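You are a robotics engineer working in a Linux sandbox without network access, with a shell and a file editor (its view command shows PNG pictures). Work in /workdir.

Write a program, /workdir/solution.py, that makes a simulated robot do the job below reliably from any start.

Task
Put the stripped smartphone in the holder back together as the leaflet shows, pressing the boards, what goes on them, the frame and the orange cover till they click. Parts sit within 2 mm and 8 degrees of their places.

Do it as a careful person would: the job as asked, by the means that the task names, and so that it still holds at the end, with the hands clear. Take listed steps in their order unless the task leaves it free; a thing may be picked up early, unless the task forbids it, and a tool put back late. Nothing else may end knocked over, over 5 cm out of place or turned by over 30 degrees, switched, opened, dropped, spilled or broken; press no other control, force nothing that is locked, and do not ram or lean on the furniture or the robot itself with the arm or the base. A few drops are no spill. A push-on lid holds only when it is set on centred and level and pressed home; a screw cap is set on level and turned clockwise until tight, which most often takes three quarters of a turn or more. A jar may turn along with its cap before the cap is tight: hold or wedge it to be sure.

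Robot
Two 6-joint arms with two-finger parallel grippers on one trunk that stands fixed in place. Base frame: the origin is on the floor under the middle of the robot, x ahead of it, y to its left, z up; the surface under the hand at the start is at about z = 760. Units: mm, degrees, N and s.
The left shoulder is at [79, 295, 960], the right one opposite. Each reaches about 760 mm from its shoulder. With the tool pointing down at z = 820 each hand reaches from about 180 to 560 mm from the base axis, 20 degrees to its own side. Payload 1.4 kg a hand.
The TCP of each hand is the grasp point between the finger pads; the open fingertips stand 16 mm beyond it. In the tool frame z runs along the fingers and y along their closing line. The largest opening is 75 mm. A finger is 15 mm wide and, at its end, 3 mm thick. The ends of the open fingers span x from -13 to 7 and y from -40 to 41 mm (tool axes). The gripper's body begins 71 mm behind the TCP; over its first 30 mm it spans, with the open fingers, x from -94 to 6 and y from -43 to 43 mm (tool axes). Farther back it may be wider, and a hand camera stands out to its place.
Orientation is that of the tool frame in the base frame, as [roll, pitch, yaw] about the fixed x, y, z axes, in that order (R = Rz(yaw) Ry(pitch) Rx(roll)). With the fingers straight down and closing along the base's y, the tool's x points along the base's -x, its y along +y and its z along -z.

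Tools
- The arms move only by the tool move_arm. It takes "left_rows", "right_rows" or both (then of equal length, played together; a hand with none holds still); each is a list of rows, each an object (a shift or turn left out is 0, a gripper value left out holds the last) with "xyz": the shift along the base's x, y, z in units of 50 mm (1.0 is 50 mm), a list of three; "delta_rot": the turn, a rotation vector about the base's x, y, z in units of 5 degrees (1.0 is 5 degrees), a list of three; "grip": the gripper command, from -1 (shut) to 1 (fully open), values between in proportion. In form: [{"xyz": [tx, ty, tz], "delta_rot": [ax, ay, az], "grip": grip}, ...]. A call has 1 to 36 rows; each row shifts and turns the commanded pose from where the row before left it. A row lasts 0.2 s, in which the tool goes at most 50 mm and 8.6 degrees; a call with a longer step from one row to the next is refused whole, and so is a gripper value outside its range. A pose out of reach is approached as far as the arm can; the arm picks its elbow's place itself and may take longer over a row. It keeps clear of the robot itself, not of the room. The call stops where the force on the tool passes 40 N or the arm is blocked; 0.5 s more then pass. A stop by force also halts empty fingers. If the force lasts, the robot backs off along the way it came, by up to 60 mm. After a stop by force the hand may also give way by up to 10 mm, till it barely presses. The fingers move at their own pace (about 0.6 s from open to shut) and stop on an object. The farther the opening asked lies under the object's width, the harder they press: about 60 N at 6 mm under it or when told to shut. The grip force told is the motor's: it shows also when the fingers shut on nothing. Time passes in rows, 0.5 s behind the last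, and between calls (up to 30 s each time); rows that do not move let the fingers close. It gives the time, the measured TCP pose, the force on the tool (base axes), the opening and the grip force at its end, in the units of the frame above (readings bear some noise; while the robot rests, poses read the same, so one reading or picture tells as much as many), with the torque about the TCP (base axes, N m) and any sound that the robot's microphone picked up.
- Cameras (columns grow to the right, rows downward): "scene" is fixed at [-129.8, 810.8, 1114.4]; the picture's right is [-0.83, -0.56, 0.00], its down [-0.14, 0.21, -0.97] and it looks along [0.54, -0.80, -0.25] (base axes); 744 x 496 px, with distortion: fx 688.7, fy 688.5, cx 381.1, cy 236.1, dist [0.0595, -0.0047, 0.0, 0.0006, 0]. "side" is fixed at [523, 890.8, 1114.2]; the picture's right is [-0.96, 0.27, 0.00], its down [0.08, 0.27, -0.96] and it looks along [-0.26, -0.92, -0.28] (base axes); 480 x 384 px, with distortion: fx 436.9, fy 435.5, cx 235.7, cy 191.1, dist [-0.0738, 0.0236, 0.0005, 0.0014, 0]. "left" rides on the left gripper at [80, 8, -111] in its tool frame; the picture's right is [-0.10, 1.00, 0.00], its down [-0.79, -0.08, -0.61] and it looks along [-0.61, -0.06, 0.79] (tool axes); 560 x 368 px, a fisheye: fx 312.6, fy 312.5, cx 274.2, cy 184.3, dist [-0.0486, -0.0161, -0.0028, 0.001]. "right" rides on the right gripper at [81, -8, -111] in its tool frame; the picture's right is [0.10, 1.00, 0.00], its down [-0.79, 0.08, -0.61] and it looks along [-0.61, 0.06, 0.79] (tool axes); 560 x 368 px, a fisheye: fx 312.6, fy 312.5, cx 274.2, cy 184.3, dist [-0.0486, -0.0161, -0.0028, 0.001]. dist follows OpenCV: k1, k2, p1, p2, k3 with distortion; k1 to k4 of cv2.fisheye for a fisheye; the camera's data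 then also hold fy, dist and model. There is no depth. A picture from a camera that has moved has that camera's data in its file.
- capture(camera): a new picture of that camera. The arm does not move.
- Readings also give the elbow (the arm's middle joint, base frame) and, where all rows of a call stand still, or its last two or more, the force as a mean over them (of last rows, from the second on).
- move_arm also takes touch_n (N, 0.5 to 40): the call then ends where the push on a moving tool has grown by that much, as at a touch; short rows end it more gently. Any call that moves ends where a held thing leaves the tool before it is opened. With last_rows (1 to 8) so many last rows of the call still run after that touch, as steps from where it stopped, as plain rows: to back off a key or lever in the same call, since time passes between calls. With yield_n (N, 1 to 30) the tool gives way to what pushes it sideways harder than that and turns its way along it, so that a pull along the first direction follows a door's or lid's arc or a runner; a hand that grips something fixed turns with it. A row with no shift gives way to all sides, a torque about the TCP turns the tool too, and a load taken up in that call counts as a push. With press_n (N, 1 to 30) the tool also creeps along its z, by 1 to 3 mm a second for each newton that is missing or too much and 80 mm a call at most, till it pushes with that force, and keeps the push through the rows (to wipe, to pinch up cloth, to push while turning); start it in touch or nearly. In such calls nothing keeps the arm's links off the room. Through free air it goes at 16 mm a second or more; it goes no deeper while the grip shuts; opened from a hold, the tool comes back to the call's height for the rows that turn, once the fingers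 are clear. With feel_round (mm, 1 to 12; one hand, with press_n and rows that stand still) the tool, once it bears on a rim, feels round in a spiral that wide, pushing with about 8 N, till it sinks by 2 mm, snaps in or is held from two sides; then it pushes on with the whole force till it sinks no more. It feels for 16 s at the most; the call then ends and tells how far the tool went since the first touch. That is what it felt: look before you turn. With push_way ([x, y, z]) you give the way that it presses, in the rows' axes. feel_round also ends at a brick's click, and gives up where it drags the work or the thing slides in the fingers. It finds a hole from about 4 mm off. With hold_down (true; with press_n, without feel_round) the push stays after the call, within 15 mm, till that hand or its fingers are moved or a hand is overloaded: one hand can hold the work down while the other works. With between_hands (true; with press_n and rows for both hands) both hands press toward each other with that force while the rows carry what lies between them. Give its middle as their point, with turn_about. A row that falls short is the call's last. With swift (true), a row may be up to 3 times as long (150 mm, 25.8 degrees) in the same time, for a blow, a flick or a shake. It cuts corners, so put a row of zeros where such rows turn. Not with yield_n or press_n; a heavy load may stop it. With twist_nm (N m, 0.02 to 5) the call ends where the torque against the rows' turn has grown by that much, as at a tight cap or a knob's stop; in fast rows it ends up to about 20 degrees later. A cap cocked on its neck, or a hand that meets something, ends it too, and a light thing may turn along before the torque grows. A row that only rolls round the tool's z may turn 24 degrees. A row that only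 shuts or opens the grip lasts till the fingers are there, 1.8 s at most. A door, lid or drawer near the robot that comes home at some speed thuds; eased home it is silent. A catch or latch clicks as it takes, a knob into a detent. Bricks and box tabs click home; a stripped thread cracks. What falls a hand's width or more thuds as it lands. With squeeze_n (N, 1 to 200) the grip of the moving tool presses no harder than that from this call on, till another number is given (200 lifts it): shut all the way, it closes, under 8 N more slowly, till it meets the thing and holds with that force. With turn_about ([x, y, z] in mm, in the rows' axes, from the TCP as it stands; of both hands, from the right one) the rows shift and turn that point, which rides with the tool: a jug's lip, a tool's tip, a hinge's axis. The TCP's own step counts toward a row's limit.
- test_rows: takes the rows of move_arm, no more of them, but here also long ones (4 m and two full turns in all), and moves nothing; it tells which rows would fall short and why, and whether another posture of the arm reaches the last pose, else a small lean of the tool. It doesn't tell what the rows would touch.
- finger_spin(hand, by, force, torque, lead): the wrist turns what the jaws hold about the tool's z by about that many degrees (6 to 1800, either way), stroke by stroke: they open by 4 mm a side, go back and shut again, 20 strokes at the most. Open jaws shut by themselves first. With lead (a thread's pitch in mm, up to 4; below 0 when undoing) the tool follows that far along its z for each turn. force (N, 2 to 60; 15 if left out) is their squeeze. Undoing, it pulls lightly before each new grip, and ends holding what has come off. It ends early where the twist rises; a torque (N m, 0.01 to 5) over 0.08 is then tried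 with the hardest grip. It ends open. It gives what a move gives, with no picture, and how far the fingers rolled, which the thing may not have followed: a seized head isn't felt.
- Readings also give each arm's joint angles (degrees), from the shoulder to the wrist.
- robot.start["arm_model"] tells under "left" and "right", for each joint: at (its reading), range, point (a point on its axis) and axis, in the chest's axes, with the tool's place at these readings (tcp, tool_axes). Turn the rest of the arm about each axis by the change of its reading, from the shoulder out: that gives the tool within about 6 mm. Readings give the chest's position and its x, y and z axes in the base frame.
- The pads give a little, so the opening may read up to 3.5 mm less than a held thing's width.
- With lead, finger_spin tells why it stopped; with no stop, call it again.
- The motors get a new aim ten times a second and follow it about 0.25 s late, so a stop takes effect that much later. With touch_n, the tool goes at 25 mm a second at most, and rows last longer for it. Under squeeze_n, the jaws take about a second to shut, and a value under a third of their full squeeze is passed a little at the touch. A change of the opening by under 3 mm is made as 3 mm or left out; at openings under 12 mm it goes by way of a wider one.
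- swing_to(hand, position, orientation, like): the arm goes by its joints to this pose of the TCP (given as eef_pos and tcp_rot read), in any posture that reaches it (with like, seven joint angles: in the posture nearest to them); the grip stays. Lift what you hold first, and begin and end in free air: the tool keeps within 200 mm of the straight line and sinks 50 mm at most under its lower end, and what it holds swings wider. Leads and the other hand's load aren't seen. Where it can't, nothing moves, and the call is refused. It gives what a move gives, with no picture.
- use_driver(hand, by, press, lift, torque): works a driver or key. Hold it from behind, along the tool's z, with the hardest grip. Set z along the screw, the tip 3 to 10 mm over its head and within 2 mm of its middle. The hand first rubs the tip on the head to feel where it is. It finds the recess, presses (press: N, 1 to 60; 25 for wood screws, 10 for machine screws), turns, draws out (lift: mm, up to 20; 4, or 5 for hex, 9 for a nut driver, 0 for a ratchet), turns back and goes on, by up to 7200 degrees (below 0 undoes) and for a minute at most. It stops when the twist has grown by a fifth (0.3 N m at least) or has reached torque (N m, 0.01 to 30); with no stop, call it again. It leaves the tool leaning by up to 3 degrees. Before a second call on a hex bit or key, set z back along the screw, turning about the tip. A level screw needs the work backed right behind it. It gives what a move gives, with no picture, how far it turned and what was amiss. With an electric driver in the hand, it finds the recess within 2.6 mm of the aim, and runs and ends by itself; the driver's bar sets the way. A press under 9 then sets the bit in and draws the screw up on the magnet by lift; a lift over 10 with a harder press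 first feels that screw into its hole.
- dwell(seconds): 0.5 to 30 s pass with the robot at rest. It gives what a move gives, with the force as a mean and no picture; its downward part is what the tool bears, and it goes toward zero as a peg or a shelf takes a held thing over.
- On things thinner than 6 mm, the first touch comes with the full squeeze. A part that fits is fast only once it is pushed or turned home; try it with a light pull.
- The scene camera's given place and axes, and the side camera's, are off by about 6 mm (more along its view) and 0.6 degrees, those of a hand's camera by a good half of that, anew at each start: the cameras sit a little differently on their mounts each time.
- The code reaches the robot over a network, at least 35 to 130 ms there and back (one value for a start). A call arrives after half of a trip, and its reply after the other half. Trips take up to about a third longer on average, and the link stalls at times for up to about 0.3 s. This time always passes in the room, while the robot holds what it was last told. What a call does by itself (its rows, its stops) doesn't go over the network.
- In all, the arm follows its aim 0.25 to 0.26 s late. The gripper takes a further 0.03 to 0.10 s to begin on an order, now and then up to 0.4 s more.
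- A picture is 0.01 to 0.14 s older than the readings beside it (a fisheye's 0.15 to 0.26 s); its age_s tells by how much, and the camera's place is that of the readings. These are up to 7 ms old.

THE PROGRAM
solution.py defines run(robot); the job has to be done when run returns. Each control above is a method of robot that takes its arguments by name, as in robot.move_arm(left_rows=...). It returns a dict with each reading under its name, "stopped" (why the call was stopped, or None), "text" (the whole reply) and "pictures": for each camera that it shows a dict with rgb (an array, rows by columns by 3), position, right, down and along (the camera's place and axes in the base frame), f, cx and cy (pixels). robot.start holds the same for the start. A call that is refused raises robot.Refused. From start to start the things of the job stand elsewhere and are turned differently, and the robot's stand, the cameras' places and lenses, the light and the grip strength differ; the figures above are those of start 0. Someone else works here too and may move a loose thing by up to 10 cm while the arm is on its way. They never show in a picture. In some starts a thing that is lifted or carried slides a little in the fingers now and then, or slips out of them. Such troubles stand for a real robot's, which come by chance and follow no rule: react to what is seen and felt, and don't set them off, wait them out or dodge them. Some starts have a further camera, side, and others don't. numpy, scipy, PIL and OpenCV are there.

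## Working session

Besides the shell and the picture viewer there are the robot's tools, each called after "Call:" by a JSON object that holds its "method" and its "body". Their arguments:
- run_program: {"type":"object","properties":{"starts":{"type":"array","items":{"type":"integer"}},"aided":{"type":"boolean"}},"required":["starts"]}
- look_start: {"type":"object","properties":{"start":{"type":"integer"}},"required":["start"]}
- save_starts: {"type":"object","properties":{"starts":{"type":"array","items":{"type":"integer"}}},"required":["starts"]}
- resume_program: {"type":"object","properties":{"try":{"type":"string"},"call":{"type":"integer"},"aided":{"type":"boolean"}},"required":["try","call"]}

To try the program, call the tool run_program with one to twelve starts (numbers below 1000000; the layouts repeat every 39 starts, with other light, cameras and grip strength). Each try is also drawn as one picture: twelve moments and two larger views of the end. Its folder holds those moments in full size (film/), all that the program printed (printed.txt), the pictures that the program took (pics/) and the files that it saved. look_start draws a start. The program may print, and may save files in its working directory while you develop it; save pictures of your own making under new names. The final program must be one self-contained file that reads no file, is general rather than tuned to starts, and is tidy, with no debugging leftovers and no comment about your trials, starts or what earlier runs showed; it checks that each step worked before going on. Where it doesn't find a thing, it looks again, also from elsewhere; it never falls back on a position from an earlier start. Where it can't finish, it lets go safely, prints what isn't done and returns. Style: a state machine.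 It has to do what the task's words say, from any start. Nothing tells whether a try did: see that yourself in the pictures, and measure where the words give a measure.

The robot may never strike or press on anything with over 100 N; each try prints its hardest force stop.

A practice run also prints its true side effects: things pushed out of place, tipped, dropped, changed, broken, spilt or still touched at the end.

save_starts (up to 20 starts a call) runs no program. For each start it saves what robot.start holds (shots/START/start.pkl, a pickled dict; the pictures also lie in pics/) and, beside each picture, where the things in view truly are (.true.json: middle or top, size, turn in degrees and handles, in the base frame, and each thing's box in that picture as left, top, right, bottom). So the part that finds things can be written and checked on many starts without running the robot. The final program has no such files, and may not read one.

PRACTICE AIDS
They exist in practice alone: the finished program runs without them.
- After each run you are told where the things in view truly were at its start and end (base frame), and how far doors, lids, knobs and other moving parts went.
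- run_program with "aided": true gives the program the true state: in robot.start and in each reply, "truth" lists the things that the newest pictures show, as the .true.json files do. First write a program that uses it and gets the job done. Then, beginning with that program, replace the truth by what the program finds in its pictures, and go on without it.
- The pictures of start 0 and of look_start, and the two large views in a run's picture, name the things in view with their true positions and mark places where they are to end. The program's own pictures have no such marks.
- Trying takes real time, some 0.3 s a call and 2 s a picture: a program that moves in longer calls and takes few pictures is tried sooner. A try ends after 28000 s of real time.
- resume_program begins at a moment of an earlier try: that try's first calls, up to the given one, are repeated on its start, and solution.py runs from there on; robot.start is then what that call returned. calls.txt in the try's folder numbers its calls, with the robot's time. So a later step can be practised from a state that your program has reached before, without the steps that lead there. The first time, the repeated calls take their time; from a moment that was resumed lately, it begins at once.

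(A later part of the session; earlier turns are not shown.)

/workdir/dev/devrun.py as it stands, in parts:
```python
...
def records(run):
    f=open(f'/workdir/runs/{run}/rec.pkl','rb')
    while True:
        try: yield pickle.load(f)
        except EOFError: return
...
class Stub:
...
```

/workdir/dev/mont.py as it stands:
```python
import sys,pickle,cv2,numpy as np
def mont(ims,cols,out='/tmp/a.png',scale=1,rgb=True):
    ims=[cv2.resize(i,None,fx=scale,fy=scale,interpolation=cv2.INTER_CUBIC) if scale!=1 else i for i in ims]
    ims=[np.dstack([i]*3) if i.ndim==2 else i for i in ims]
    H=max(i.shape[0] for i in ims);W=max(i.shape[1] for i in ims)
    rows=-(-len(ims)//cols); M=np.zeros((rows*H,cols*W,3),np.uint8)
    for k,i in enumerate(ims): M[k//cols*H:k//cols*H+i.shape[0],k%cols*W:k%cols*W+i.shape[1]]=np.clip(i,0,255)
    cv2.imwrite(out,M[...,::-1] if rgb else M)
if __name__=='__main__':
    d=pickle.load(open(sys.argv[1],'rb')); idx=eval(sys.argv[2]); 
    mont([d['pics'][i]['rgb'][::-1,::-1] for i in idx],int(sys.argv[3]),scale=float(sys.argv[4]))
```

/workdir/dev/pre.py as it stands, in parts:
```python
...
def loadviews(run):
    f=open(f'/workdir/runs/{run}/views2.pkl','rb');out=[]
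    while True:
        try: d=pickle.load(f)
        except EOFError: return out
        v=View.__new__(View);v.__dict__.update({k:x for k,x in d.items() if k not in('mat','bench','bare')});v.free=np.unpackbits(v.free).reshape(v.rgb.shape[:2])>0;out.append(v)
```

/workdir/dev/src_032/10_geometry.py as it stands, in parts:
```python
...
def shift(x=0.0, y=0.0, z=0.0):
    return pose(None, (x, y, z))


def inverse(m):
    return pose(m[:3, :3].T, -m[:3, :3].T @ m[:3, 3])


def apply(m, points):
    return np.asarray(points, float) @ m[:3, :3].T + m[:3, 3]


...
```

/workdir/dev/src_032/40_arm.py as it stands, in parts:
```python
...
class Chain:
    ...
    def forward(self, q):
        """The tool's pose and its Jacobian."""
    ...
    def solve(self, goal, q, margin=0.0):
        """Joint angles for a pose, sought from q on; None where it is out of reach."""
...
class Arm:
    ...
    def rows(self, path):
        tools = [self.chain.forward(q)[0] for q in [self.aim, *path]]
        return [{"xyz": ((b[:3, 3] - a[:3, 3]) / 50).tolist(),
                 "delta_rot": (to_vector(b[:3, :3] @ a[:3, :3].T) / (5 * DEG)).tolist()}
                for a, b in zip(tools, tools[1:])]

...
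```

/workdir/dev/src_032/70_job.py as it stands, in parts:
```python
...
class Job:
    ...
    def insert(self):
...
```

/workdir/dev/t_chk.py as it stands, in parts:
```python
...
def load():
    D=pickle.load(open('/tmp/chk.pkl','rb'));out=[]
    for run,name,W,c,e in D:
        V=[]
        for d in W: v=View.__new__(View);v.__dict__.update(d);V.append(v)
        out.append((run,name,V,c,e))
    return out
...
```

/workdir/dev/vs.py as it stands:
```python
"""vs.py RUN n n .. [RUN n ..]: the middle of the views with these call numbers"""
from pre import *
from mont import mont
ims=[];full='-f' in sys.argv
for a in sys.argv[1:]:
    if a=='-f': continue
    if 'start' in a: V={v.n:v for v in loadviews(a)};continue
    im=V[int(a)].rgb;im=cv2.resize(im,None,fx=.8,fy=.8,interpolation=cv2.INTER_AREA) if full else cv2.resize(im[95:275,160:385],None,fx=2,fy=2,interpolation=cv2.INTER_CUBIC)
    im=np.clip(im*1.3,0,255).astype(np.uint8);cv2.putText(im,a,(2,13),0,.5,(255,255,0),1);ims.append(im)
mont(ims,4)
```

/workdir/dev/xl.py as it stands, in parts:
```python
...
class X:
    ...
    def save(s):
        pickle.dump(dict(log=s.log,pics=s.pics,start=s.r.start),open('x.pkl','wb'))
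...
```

View /tmp/a.png

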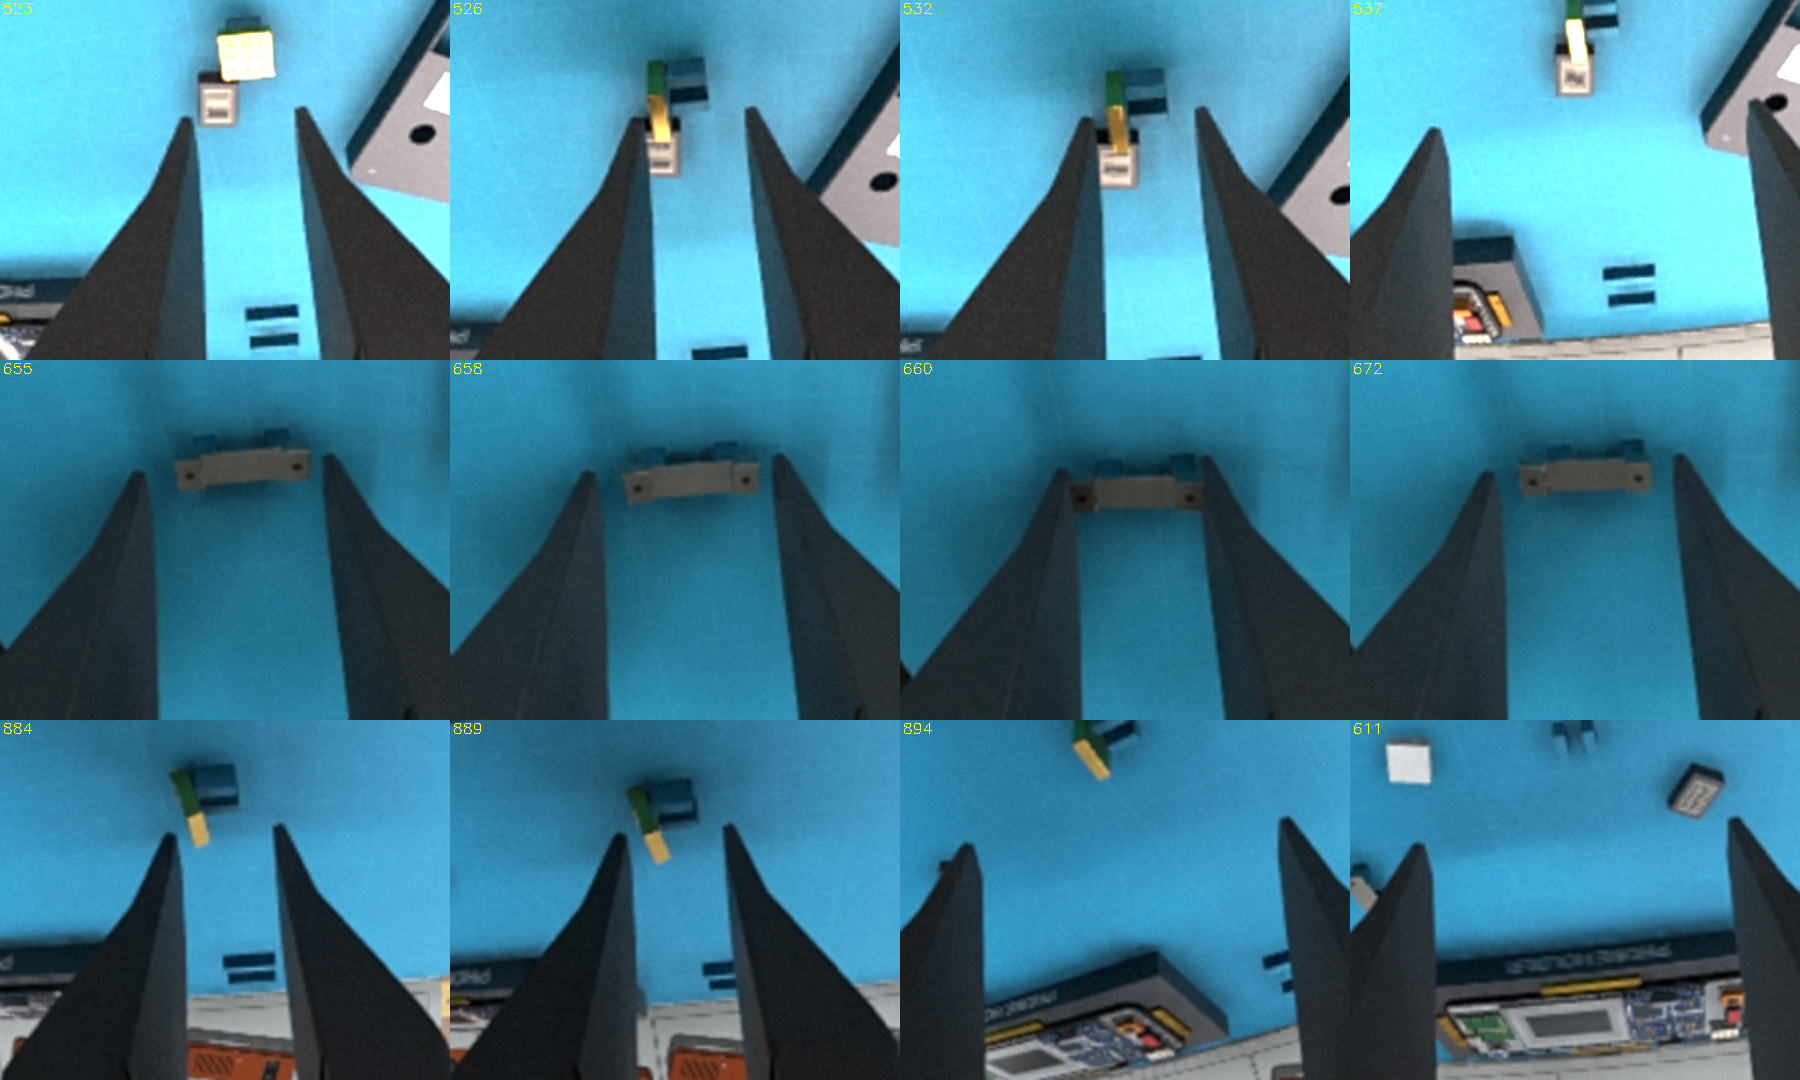

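```bash
cd /workdir/dev; cat rn.py; python rn.py 032_start197 521 527;  python rn.py 032_start207 873 885
```

```text
"""rn.py RUN n0 n1: calls by number, with the aim's summed shift"""
import sys,numpy as np,devrun
np.set_printoptions(precision=1,suppress=True,linewidth=200)
run,n0,n1=sys.argv[1],int(sys.argv[2]),int(sys.argv[3])
for n,(name,kw,r) in enumerate(devrun.records(run)):
    if n<n0: continue
    if n>n1: break
    if name!='move_arm': print(n,name[:3],end=' | ');continue
    a='left' if 'left_rows' in kw else 'right';rows=kw[a+'_rows']
    if 'refused' in r: print(n,r);continue
    print(n,r['t'],a[0],len(rows),'' if 'grip' not in rows[0] else f"g{(rows[0]['grip']+1)*37.5:.1f}",kw.get('squeeze_n',''),'d',50*np.sum([x['xyz'] for x in rows],0),np.array(r[a+'_eef_pos']),np.array(r[a+'_joint angles'])[[0,1,3,4,5,6]],'F',np.array(r[a+'_force']),'w',r[a+'_width'],r[a+'_grasp_force'],(r['stopped'] or '')[:70],r.get('heard') or '')
521 714.6 l 11   d [ 54.  -25.2  97.2] [471.4  13.4 824. ] [  39.3   56.4   56.8   68.2   89.3 -112.6] F [ 0.3  0.3 -0.4] w 0.0 21.6  
522 722.2 l 26 g24.1  d [-160.9  113.9   -6.9] [310.8 125.8 819. ] [ 33.3  19.2 119.9  33.8  95.   31. ] F [0.2 0.  1.4] w 24.0 0.0  
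523 cap | 524 724.2 l 5   d [  1.    1.5 -24.6] [308.8 129.  789.4] [ 33.   23.6 122.   28.3  95.   30.9] F [-0.9  0.7 -0.6] w 24.0 0.1  
525 725.4 l 3   d [ 3.  -1.7  5. ] [313.1 127.5 795.6] [ 33.1  22.6 121.6  28.6  95.6  30.5] F [-0.6 -0.2 -0.7] w 24.0 0.0  
526 cap | 527 726.8 l 3   d [-0.5 -1.8 -5.1] [310.8 127.6 788.1] [ 33.2  24.1 121.5  28.1  95.3  30.9] F [-1.1  0.1 -1.4] w 24.0 0.2  
873 1403.2 l 28 g24.1  d [  7.3 106.6  16.7] [399.4 126.3 804.4] [ 29.7  22.4 122.7   8.4 101.8  23. ] F [ 2.7 -2.4  0.2] w 23.0 0.1  
874 cap | 875 1405.3 l 4   d [11.  -4.2 -6.3] [409.3 123.8 795.5] [ 30.2  25.1 121.9   5.6 104.   23. ] F [ 3.3 -2.  -2.1] w 23.0 0.1  
876 1406.5 l 3   d [ 0.8 -1.2  1.8] [412.7 121.6 804.4] [ 30.5  23.7 121.8   5.5 104.6  23. ] F [-0.5  0.   0.4] w 23.0 0.0  
877 1407.7 l 3   d [-2.3  0.5 -6.3] [409.1 122.3 792.7] [ 30.5  25.6 121.7   5.3 104.3  23. ] F [ 2.   0.4 -0.8] w 23.0 0.0  
878 1408.8 l 3   d [ 1.3 -0.2  5.4] [413.  121.3 803.9] [ 30.5  23.9 121.7   5.5 104.7  23.1] F [0.9 0.4 0.2] w 23.0 0.0  
879 1410.0 l 3   d [-2.7  0.8 -5.8] [407.9 122.3 792.4] [ 30.8  25.7 121.7   5.5 104.6  23.2] F [-0.7  2.  -0.3] w 23.0 0.2  
880 1411.1 l 3   d [ 2.5 -0.2  5.7] [411.5 120.8 801.9] [ 30.6  24.2 121.7   5.6 104.5  23.1] F [ 0.3  0.2 -0.1] w 23.0 0.2  
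881 1412.3 l 3   d [-0.6  0.8 -2.6] [408.9 123.8 794.7] [ 30.5  25.2 121.9   5.6 104.5  23.1] F [ 2.4 -0.8 -0.7] w 23.0 0.2  
882 1413.4 l 3   d [ 1.  -1.2  2.4] [410.7 122.5 801.3] [ 30.5  24.1 121.8   5.8 104.4  22.9] F [ 0.1 -0.9  0.4] w 23.0 0.0  
883 1414.6 l 3   d [-0.1 -0.3 -2.2] [409.9 122.4 797.8] [ 30.5  24.7 121.8   5.5 104.4  22.9] F [ 0.   0.4 -0.5] w 23.0 0.1  
884 cap | 885 1416.5 l 4   d [-0.5 -1.  -4.1] [408.4 120.7 792.5] [ 30.4  25.3 122.6   3.8 102.4  18.7] F [ 0.1 -1.1 -0.5] w 23.0 0.1  
```

```bash
cd /workdir/dev; cat > /tmp/d.py <<'EOF'
import sys; sys.path.insert(0,'/workdir/dev')
from pre import *
for run,ns in (('032_start197',(523,526,532)),('032_start207',(874,884,889))):
    V={v.n:v for v in loadviews(run)}
    for n in ns:
        v=V[n];h=inverse(shift(-150,135,6.8))@v.hand
        print(n,'tip',apply(h,TIP),'y axis',h[:3,1],'z',h[:3,2],'open',v.opening,'share',round(v.share,2),'part',getattr(v,'part',np.eye(4))[:3,3])
EOF
python /tmp/d.py; python - <<'EOF'
import sys; sys.path.insert(0,'/workdir/dev')
import devrun,numpy as np
np.set_printoptions(precision=1,suppress=True,linewidth=200)
for run,ns in (('032_start197',(522,524)),('032_start207',(873,875,877))):
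  for n,(name,kw,r) in enumerate(devrun.records(run)):
    if n in ns: print(n,np.cumsum([50*np.array(x['xyz']) for x in kw['left_rows']],0)[-6:].tolist().__repr__()[:0],np.cumsum([50*np.array(x['xyz']) for x in kw['left_rows']],0)[-6:].round(1).tolist())
EOF
python vs.py 032_start207 874
```

```text
523 tip [ 2.06 -1.26 31.76] y axis [ 0.  1. -0.] z [ 0.17 -0.   -0.98] open 24.0 share 0.83 part [0. 0. 0.]
526 tip [4.64 0.86 8.44] y axis [0.01 1.   0.01] z [ 0.18  0.   -0.98] open 24.0 share 0.83 part [-148.9   134.02    6.8 ]
532 tip [ 4.82 -1.09  3.36] y axis [0. 1. 0.] z [ 0.18  0.   -0.98] open 24.0 share 0.79 part [-148.54  132.42    6.8 ]
874 tip [-5.84  2.55 15.33] y axis [ 0.01  1.   -0.02] z [ 0.46 -0.02 -0.89] open 23.0 share 0.46 part [0. 0. 0.]
884 tip [ 7.27 -1.1   9.24] y axis [0. 1. 0.] z [ 0.5  -0.   -0.86] open 23.0 share 0.45 part [-148.4   132.61    6.8 ]
889 tip [ 6.79 -3.55  4.93] y axis [0.08 1.   0.  ] z [ 0.5  -0.04 -0.86] open 23.0 share 0.48 part [-146.35  131.41    6.8 ]
522  [[-147.2, 110.4, 17.2], [-154.0, 112.1, 15.4], [-160.5, 113.8, 13.4], [-160.9, 113.9, -6.9], [-159.1, 115.2, -2.9], [-160.9, 113.9, -6.9]]
524  [[-4.8, 6.5, -18.2], [-4.7, 7.1, -26.3], [-4.7, 7.7, -34.4], [1.0, 1.5, -24.6], [1.0, 1.5, -24.6]]
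873  [[-31.2, 115.2, 79.9], [-10.4, 110.1, 57.6], [7.8, 106.5, 37.2], [7.3, 106.6, 16.7], [2.2, 109.0, 6.1], [7.3, 106.6, 16.7]]
875  [[4.4, -1.9, -13.3], [9.8, -4.0, -16.6], [11.0, -4.2, -6.3], [11.0, -4.2, -6.3]]
877  [[-4.6, -1.1, -15.6], [-2.3, 0.5, -6.3], [-2.3, 0.5, -6.3]]
```

```bash
cd /workdir/dev; cat > fric.py <<'EOF'
from pre import *
import glob
D=[]
for ri,d in enumerate(sorted(glob.glob('/workdir/runs/032*'))):
    run=d.split('/')[-1];st=pickle.load(open(f'/workdir/shots/{int(run.split("start")[1])%39}/start.pkl','rb'))
    A={n:Arm(devrun.Stub(st),n,Counter()) for n in('left','right')};prev={};last={}
    for n,(name,kw,r) in enumerate(devrun.records(run)):
        if name!='move_arm' or 'refused' in r: continue
        a='left' if 'left_rows' in kw else 'right';rows=kw[a+'_rows'];arm=A[a]
        q=np.array(r[a+'_joint angles'])[arm.chain.used]*DEG;q0=prev.get(a);prev[a]=q
        tw6=np.array([[*np.array(x['xyz'])*50,*np.array(x['delta_rot'])*5*DEG] for x in rows])
        ok=q0 is not None and len(rows)==3 and not np.abs(tw6[2]).any() and np.abs(tw6[1]).any() and not r['stopped'] and 'grip' not in rows[0]
        if not ok: last[a]=None;continue
        J=arm.chain.forward(q0)[1];dq=np.linalg.solve(J,tw6.T).T/DEG
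        k=-dq[1];c=dq[0]+dq[1];got=(q-q0)/DEG
        if last.get(a) is not None:
            kp,cp,gp=last[a]
            for j in range(6):
                if abs(k[j])>.12 and abs(kp[j])>.12 and abs(gp[j])>.15 and gp[j]*kp[j]>0:
                    D.append((ri,a=='left',j,np.sign(k[j]*kp[j]),abs(k[j]),abs(kp[j]),abs(c[j]),got[j]*np.sign(k[j]),*q0/DEG,np.sign(k[j])))
        last[a]=k,c,got
D=np.array(D,float);np.save('/tmp/fric.npy',D)
for j in range(6):
    R=D[(D[:,2]==j)&(D[:,3]<0)];f=(R[:,4]+R[:,5]-(R[:,7]-R[:,6]))/2;mv=R[:,7]>.1
    print('joint',j,len(R),'moved',mv.mean().round(2),'kick',R[:,4].mean().round(2),'f',np.percentile(f[mv],[10,50,90]))
    if j in(1,2,3):
        x={1:np.sin(R[:,9]*DEG)+np.sin((R[:,9]+R[:,10])*DEG),2:np.sin((R[:,9]+R[:,10])*DEG),3:np.cos((R[:,9]+R[:,10]+R[:,11])*DEG)}[j]
        for lo,hi in zip(*(lambda p:(p[:-1],p[1:]))(np.percentile(x,[0,5,15,30,50,70,90,100]))):
            s=(x>=lo)&(x<=hi);print(f'    x {lo:.2f}..{hi:.2f} n {s.sum()} moved {mv[s].mean():.2f} kick {R[s,4].mean():.2f} f',np.percentile(f[s&mv],[10,50,90]))
    print('    by arm',*[f'{np.median(f[s]):.2f}' for ri in range(12) for l in(0,1) if (s:=mv&(R[:,0]==ri)&(R[:,1]==l)).sum()>4])
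EOF
python fric.py
```

```text
joint 0 228 moved 0.55 kick 0.36 f [0.22 0.35 0.46]
    by arm 0.46 0.32 0.42 0.35 0.30 0.34 0.41 0.44 0.26 0.39 0.33 0.18
joint 1 779 moved 0.66 kick 1.36 f [1.14 1.4  1.61]
    x 0.71..0.87 n 39 moved 1.00 kick 1.23 f [0.98 1.1  1.28]
    x 0.87..1.01 n 78 moved 0.94 kick 1.40 f [1.1 1.3 1.5]
    x 1.01..1.34 n 117 moved 0.78 kick 1.38 f [1.21 1.38 1.6 ]
    x 1.34..1.60 n 156 moved 0.68 kick 1.37 f [1.24 1.46 1.64]
    x 1.60..1.72 n 156 moved 0.56 kick 1.40 f [1.28 1.48 1.77]
    x 1.72..1.81 n 156 moved 0.47 kick 1.35 f [1.28 1.43 1.58]
    x 1.81..1.93 n 78 moved 0.54 kick 1.32 f [1.09 1.39 1.68]
    by arm 1.50 1.35 1.49 1.30 1.40 1.35 1.20 1.42 1.44 1.29 1.37 1.49 1.55 1.40 1.45 1.26 1.38 1.44 1.47 1.48
joint 2 231 moved 0.64 kick 0.49 f [0.13 0.45 0.71]
    x 0.45..0.60 n 13 moved 0.62 kick 0.70 f [0.64 0.72 0.86]
    x 0.60..0.77 n 24 moved 0.50 kick 0.63 f [0.49 0.62 0.74]
    x 0.77..0.82 n 35 moved 0.71 kick 0.54 f [0.26 0.5  0.69]
    x 0.82..0.88 n 47 moved 0.64 kick 0.42 f [0.21 0.44 0.68]
    x 0.88..0.90 n 50 moved 0.66 kick 0.43 f [0.03 0.34 0.64]
    x 0.90..0.93 n 48 moved 0.62 kick 0.46 f [0.11 0.29 0.54]
    x 0.93..0.97 n 24 moved 0.67 kick 0.51 f [0.09 0.47 0.73]
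    by arm 0.42 0.66 0.42 0.39 0.31 0.59 0.48 0.33 0.68 0.51 0.39 0.63 0.34
joint 3 412 moved 0.73 kick 0.29 f [0.07 0.24 0.41]
    x -1.00..-1.00 n 27 moved 0.70 kick 0.26 f [0.09 0.22 0.36]
    x -1.00..-1.00 n 43 moved 0.81 kick 0.25 f [0.11 0.24 0.41]
    x -1.00..-1.00 n 64 moved 0.70 kick 0.28 f [0.07 0.25 0.45]
    x -1.00..-0.98 n 85 moved 0.71 kick 0.29 f [0.06 0.24 0.39]
    x -0.98..-0.95 n 86 moved 0.74 kick 0.29 f [0.09 0.23 0.41]
    x -0.95..-0.86 n 82 moved 0.74 kick 0.31 f [0.06 0.27 0.41]
    x -0.86..-0.75 n 42 moved 0.67 kick 0.30 f [0.04 0.24 0.43]
    by arm 0.23 0.16 0.25 0.17 0.29 0.19 0.25 0.22 0.31 0.24 0.20 0.28 0.31 0.21 0.14 0.25 0.25 0.25 0.22
joint 4 78 moved 0.51 kick 0.35 f [0.28 0.41 0.63]
    by arm 0.29 0.53
joint 5 21 moved 0.95 kick 0.59 f [0.45 0.52 0.64]
    by arm
```

```bash
cd /workdir/dev; cat > /tmp/d.py <<'EOF'
import numpy as np
from scipy.optimize import least_squares
np.set_printoptions(precision=2,suppress=True,linewidth=200)
D=np.load('/tmp/fric.npy');DEG=np.pi/180
for j in range(5):
    R=D[(D[:,2]==j)&(D[:,3]<0)&(D[:,10]>35)]
    q1,q2,q3=R[:,9]*DEG,R[:,10]*DEG,R[:,11]*DEG
    for name,X in (('const',np.ones((len(R),1))),('x',np.c_[np.ones(len(R)),np.sin(q1)+np.sin(q1+q2)-1.5]),('q1,q12',np.c_[np.ones(len(R)),np.sin(q1)-.7,np.sin(q1+q2)-.8]),('x,dir',np.c_[np.ones(len(R)),np.sin(q1)+np.sin(q1+q2)-1.5,R[:,14]])):
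        res=lambda p:np.maximum(0,R[:,6]+R[:,4]+R[:,5]-2*X@p)-R[:,7]
        s=least_squares(res,np.r_[np.median(R[:,4])*.8,np.zeros(X.shape[1]-1)],loss='soft_l1',f_scale=.15)
        print(j,len(R),name,s.x,'rms',np.sqrt(np.mean(s.fun**2)).round(3))
    R=D[(D[:,2]==j)&(D[:,3]>0)&(D[:,10]>35)];e=R[:,7]-(R[:,6]+R[:,4]-R[:,5]);print('   same way',len(R),np.percentile(e,[10,50,90]),'c',np.median(R[:,6]).round(2))
EOF
python /tmp/d.py; grep -h "at grasp" ../runs/032*/log.txt | awk '{print $3}' | sort -n | uniq -c | tr '\n' ' '
```

```text
0 226 const [0.45] rms 0.113
0 226 x [0.45 0.04] rms 0.113
0 226 q1,q12 [ 0.46 -0.19  0.31] rms 0.112
0 226 x,dir [ 0.45  0.04 -0.  ] rms 0.113
   same way 135 [-0.13  0.01  0.13] c 0.09
1 768 const [1.5] rms 0.29
1 768 x [1.58 0.55] rms 0.239
1 768 q1,q12 [1.57 0.79 0.24] rms 0.238
1 768 x,dir [1.59 0.55 0.  ] rms 0.239
   same way 550 [-0.17  0.05  0.34] c 0.18
2 228 const [0.61] rms 0.412
2 228 x [ 0.61 -0.21] rms 0.403
2 228 q1,q12 [ 0.61  0.   -0.5 ] rms 0.403
2 228 x,dir [ 0.61 -0.19  0.03] rms 0.402
   same way 230 [-0.32  0.17  0.89] c 0.09
3 410 const [0.31] rms 0.348
3 410 x [ 0.32 -0.06] rms 0.348
3 410 q1,q12 [ 0.33 -0.26  0.17] rms 0.347
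3 410 x,dir [ 0.32 -0.07 -0.02] rms 0.346
   same way 315 [-0.3   0.01  0.42] c 0.18
4 78 const [0.51] rms 0.168
4 78 x [0.5  0.18] rms 0.158
4 78 q1,q12 [0.5  0.   0.41] rms 0.157
4 78 x,dir [ 0.5   0.18 -0.  ] rms 0.158
   same way 128 [-0.16  0.04  0.22] c 0.15
     27 0      36 1      77 2      39 3      41 4      25 5      23 6      11 7       9 8       7 9      16 10 
```

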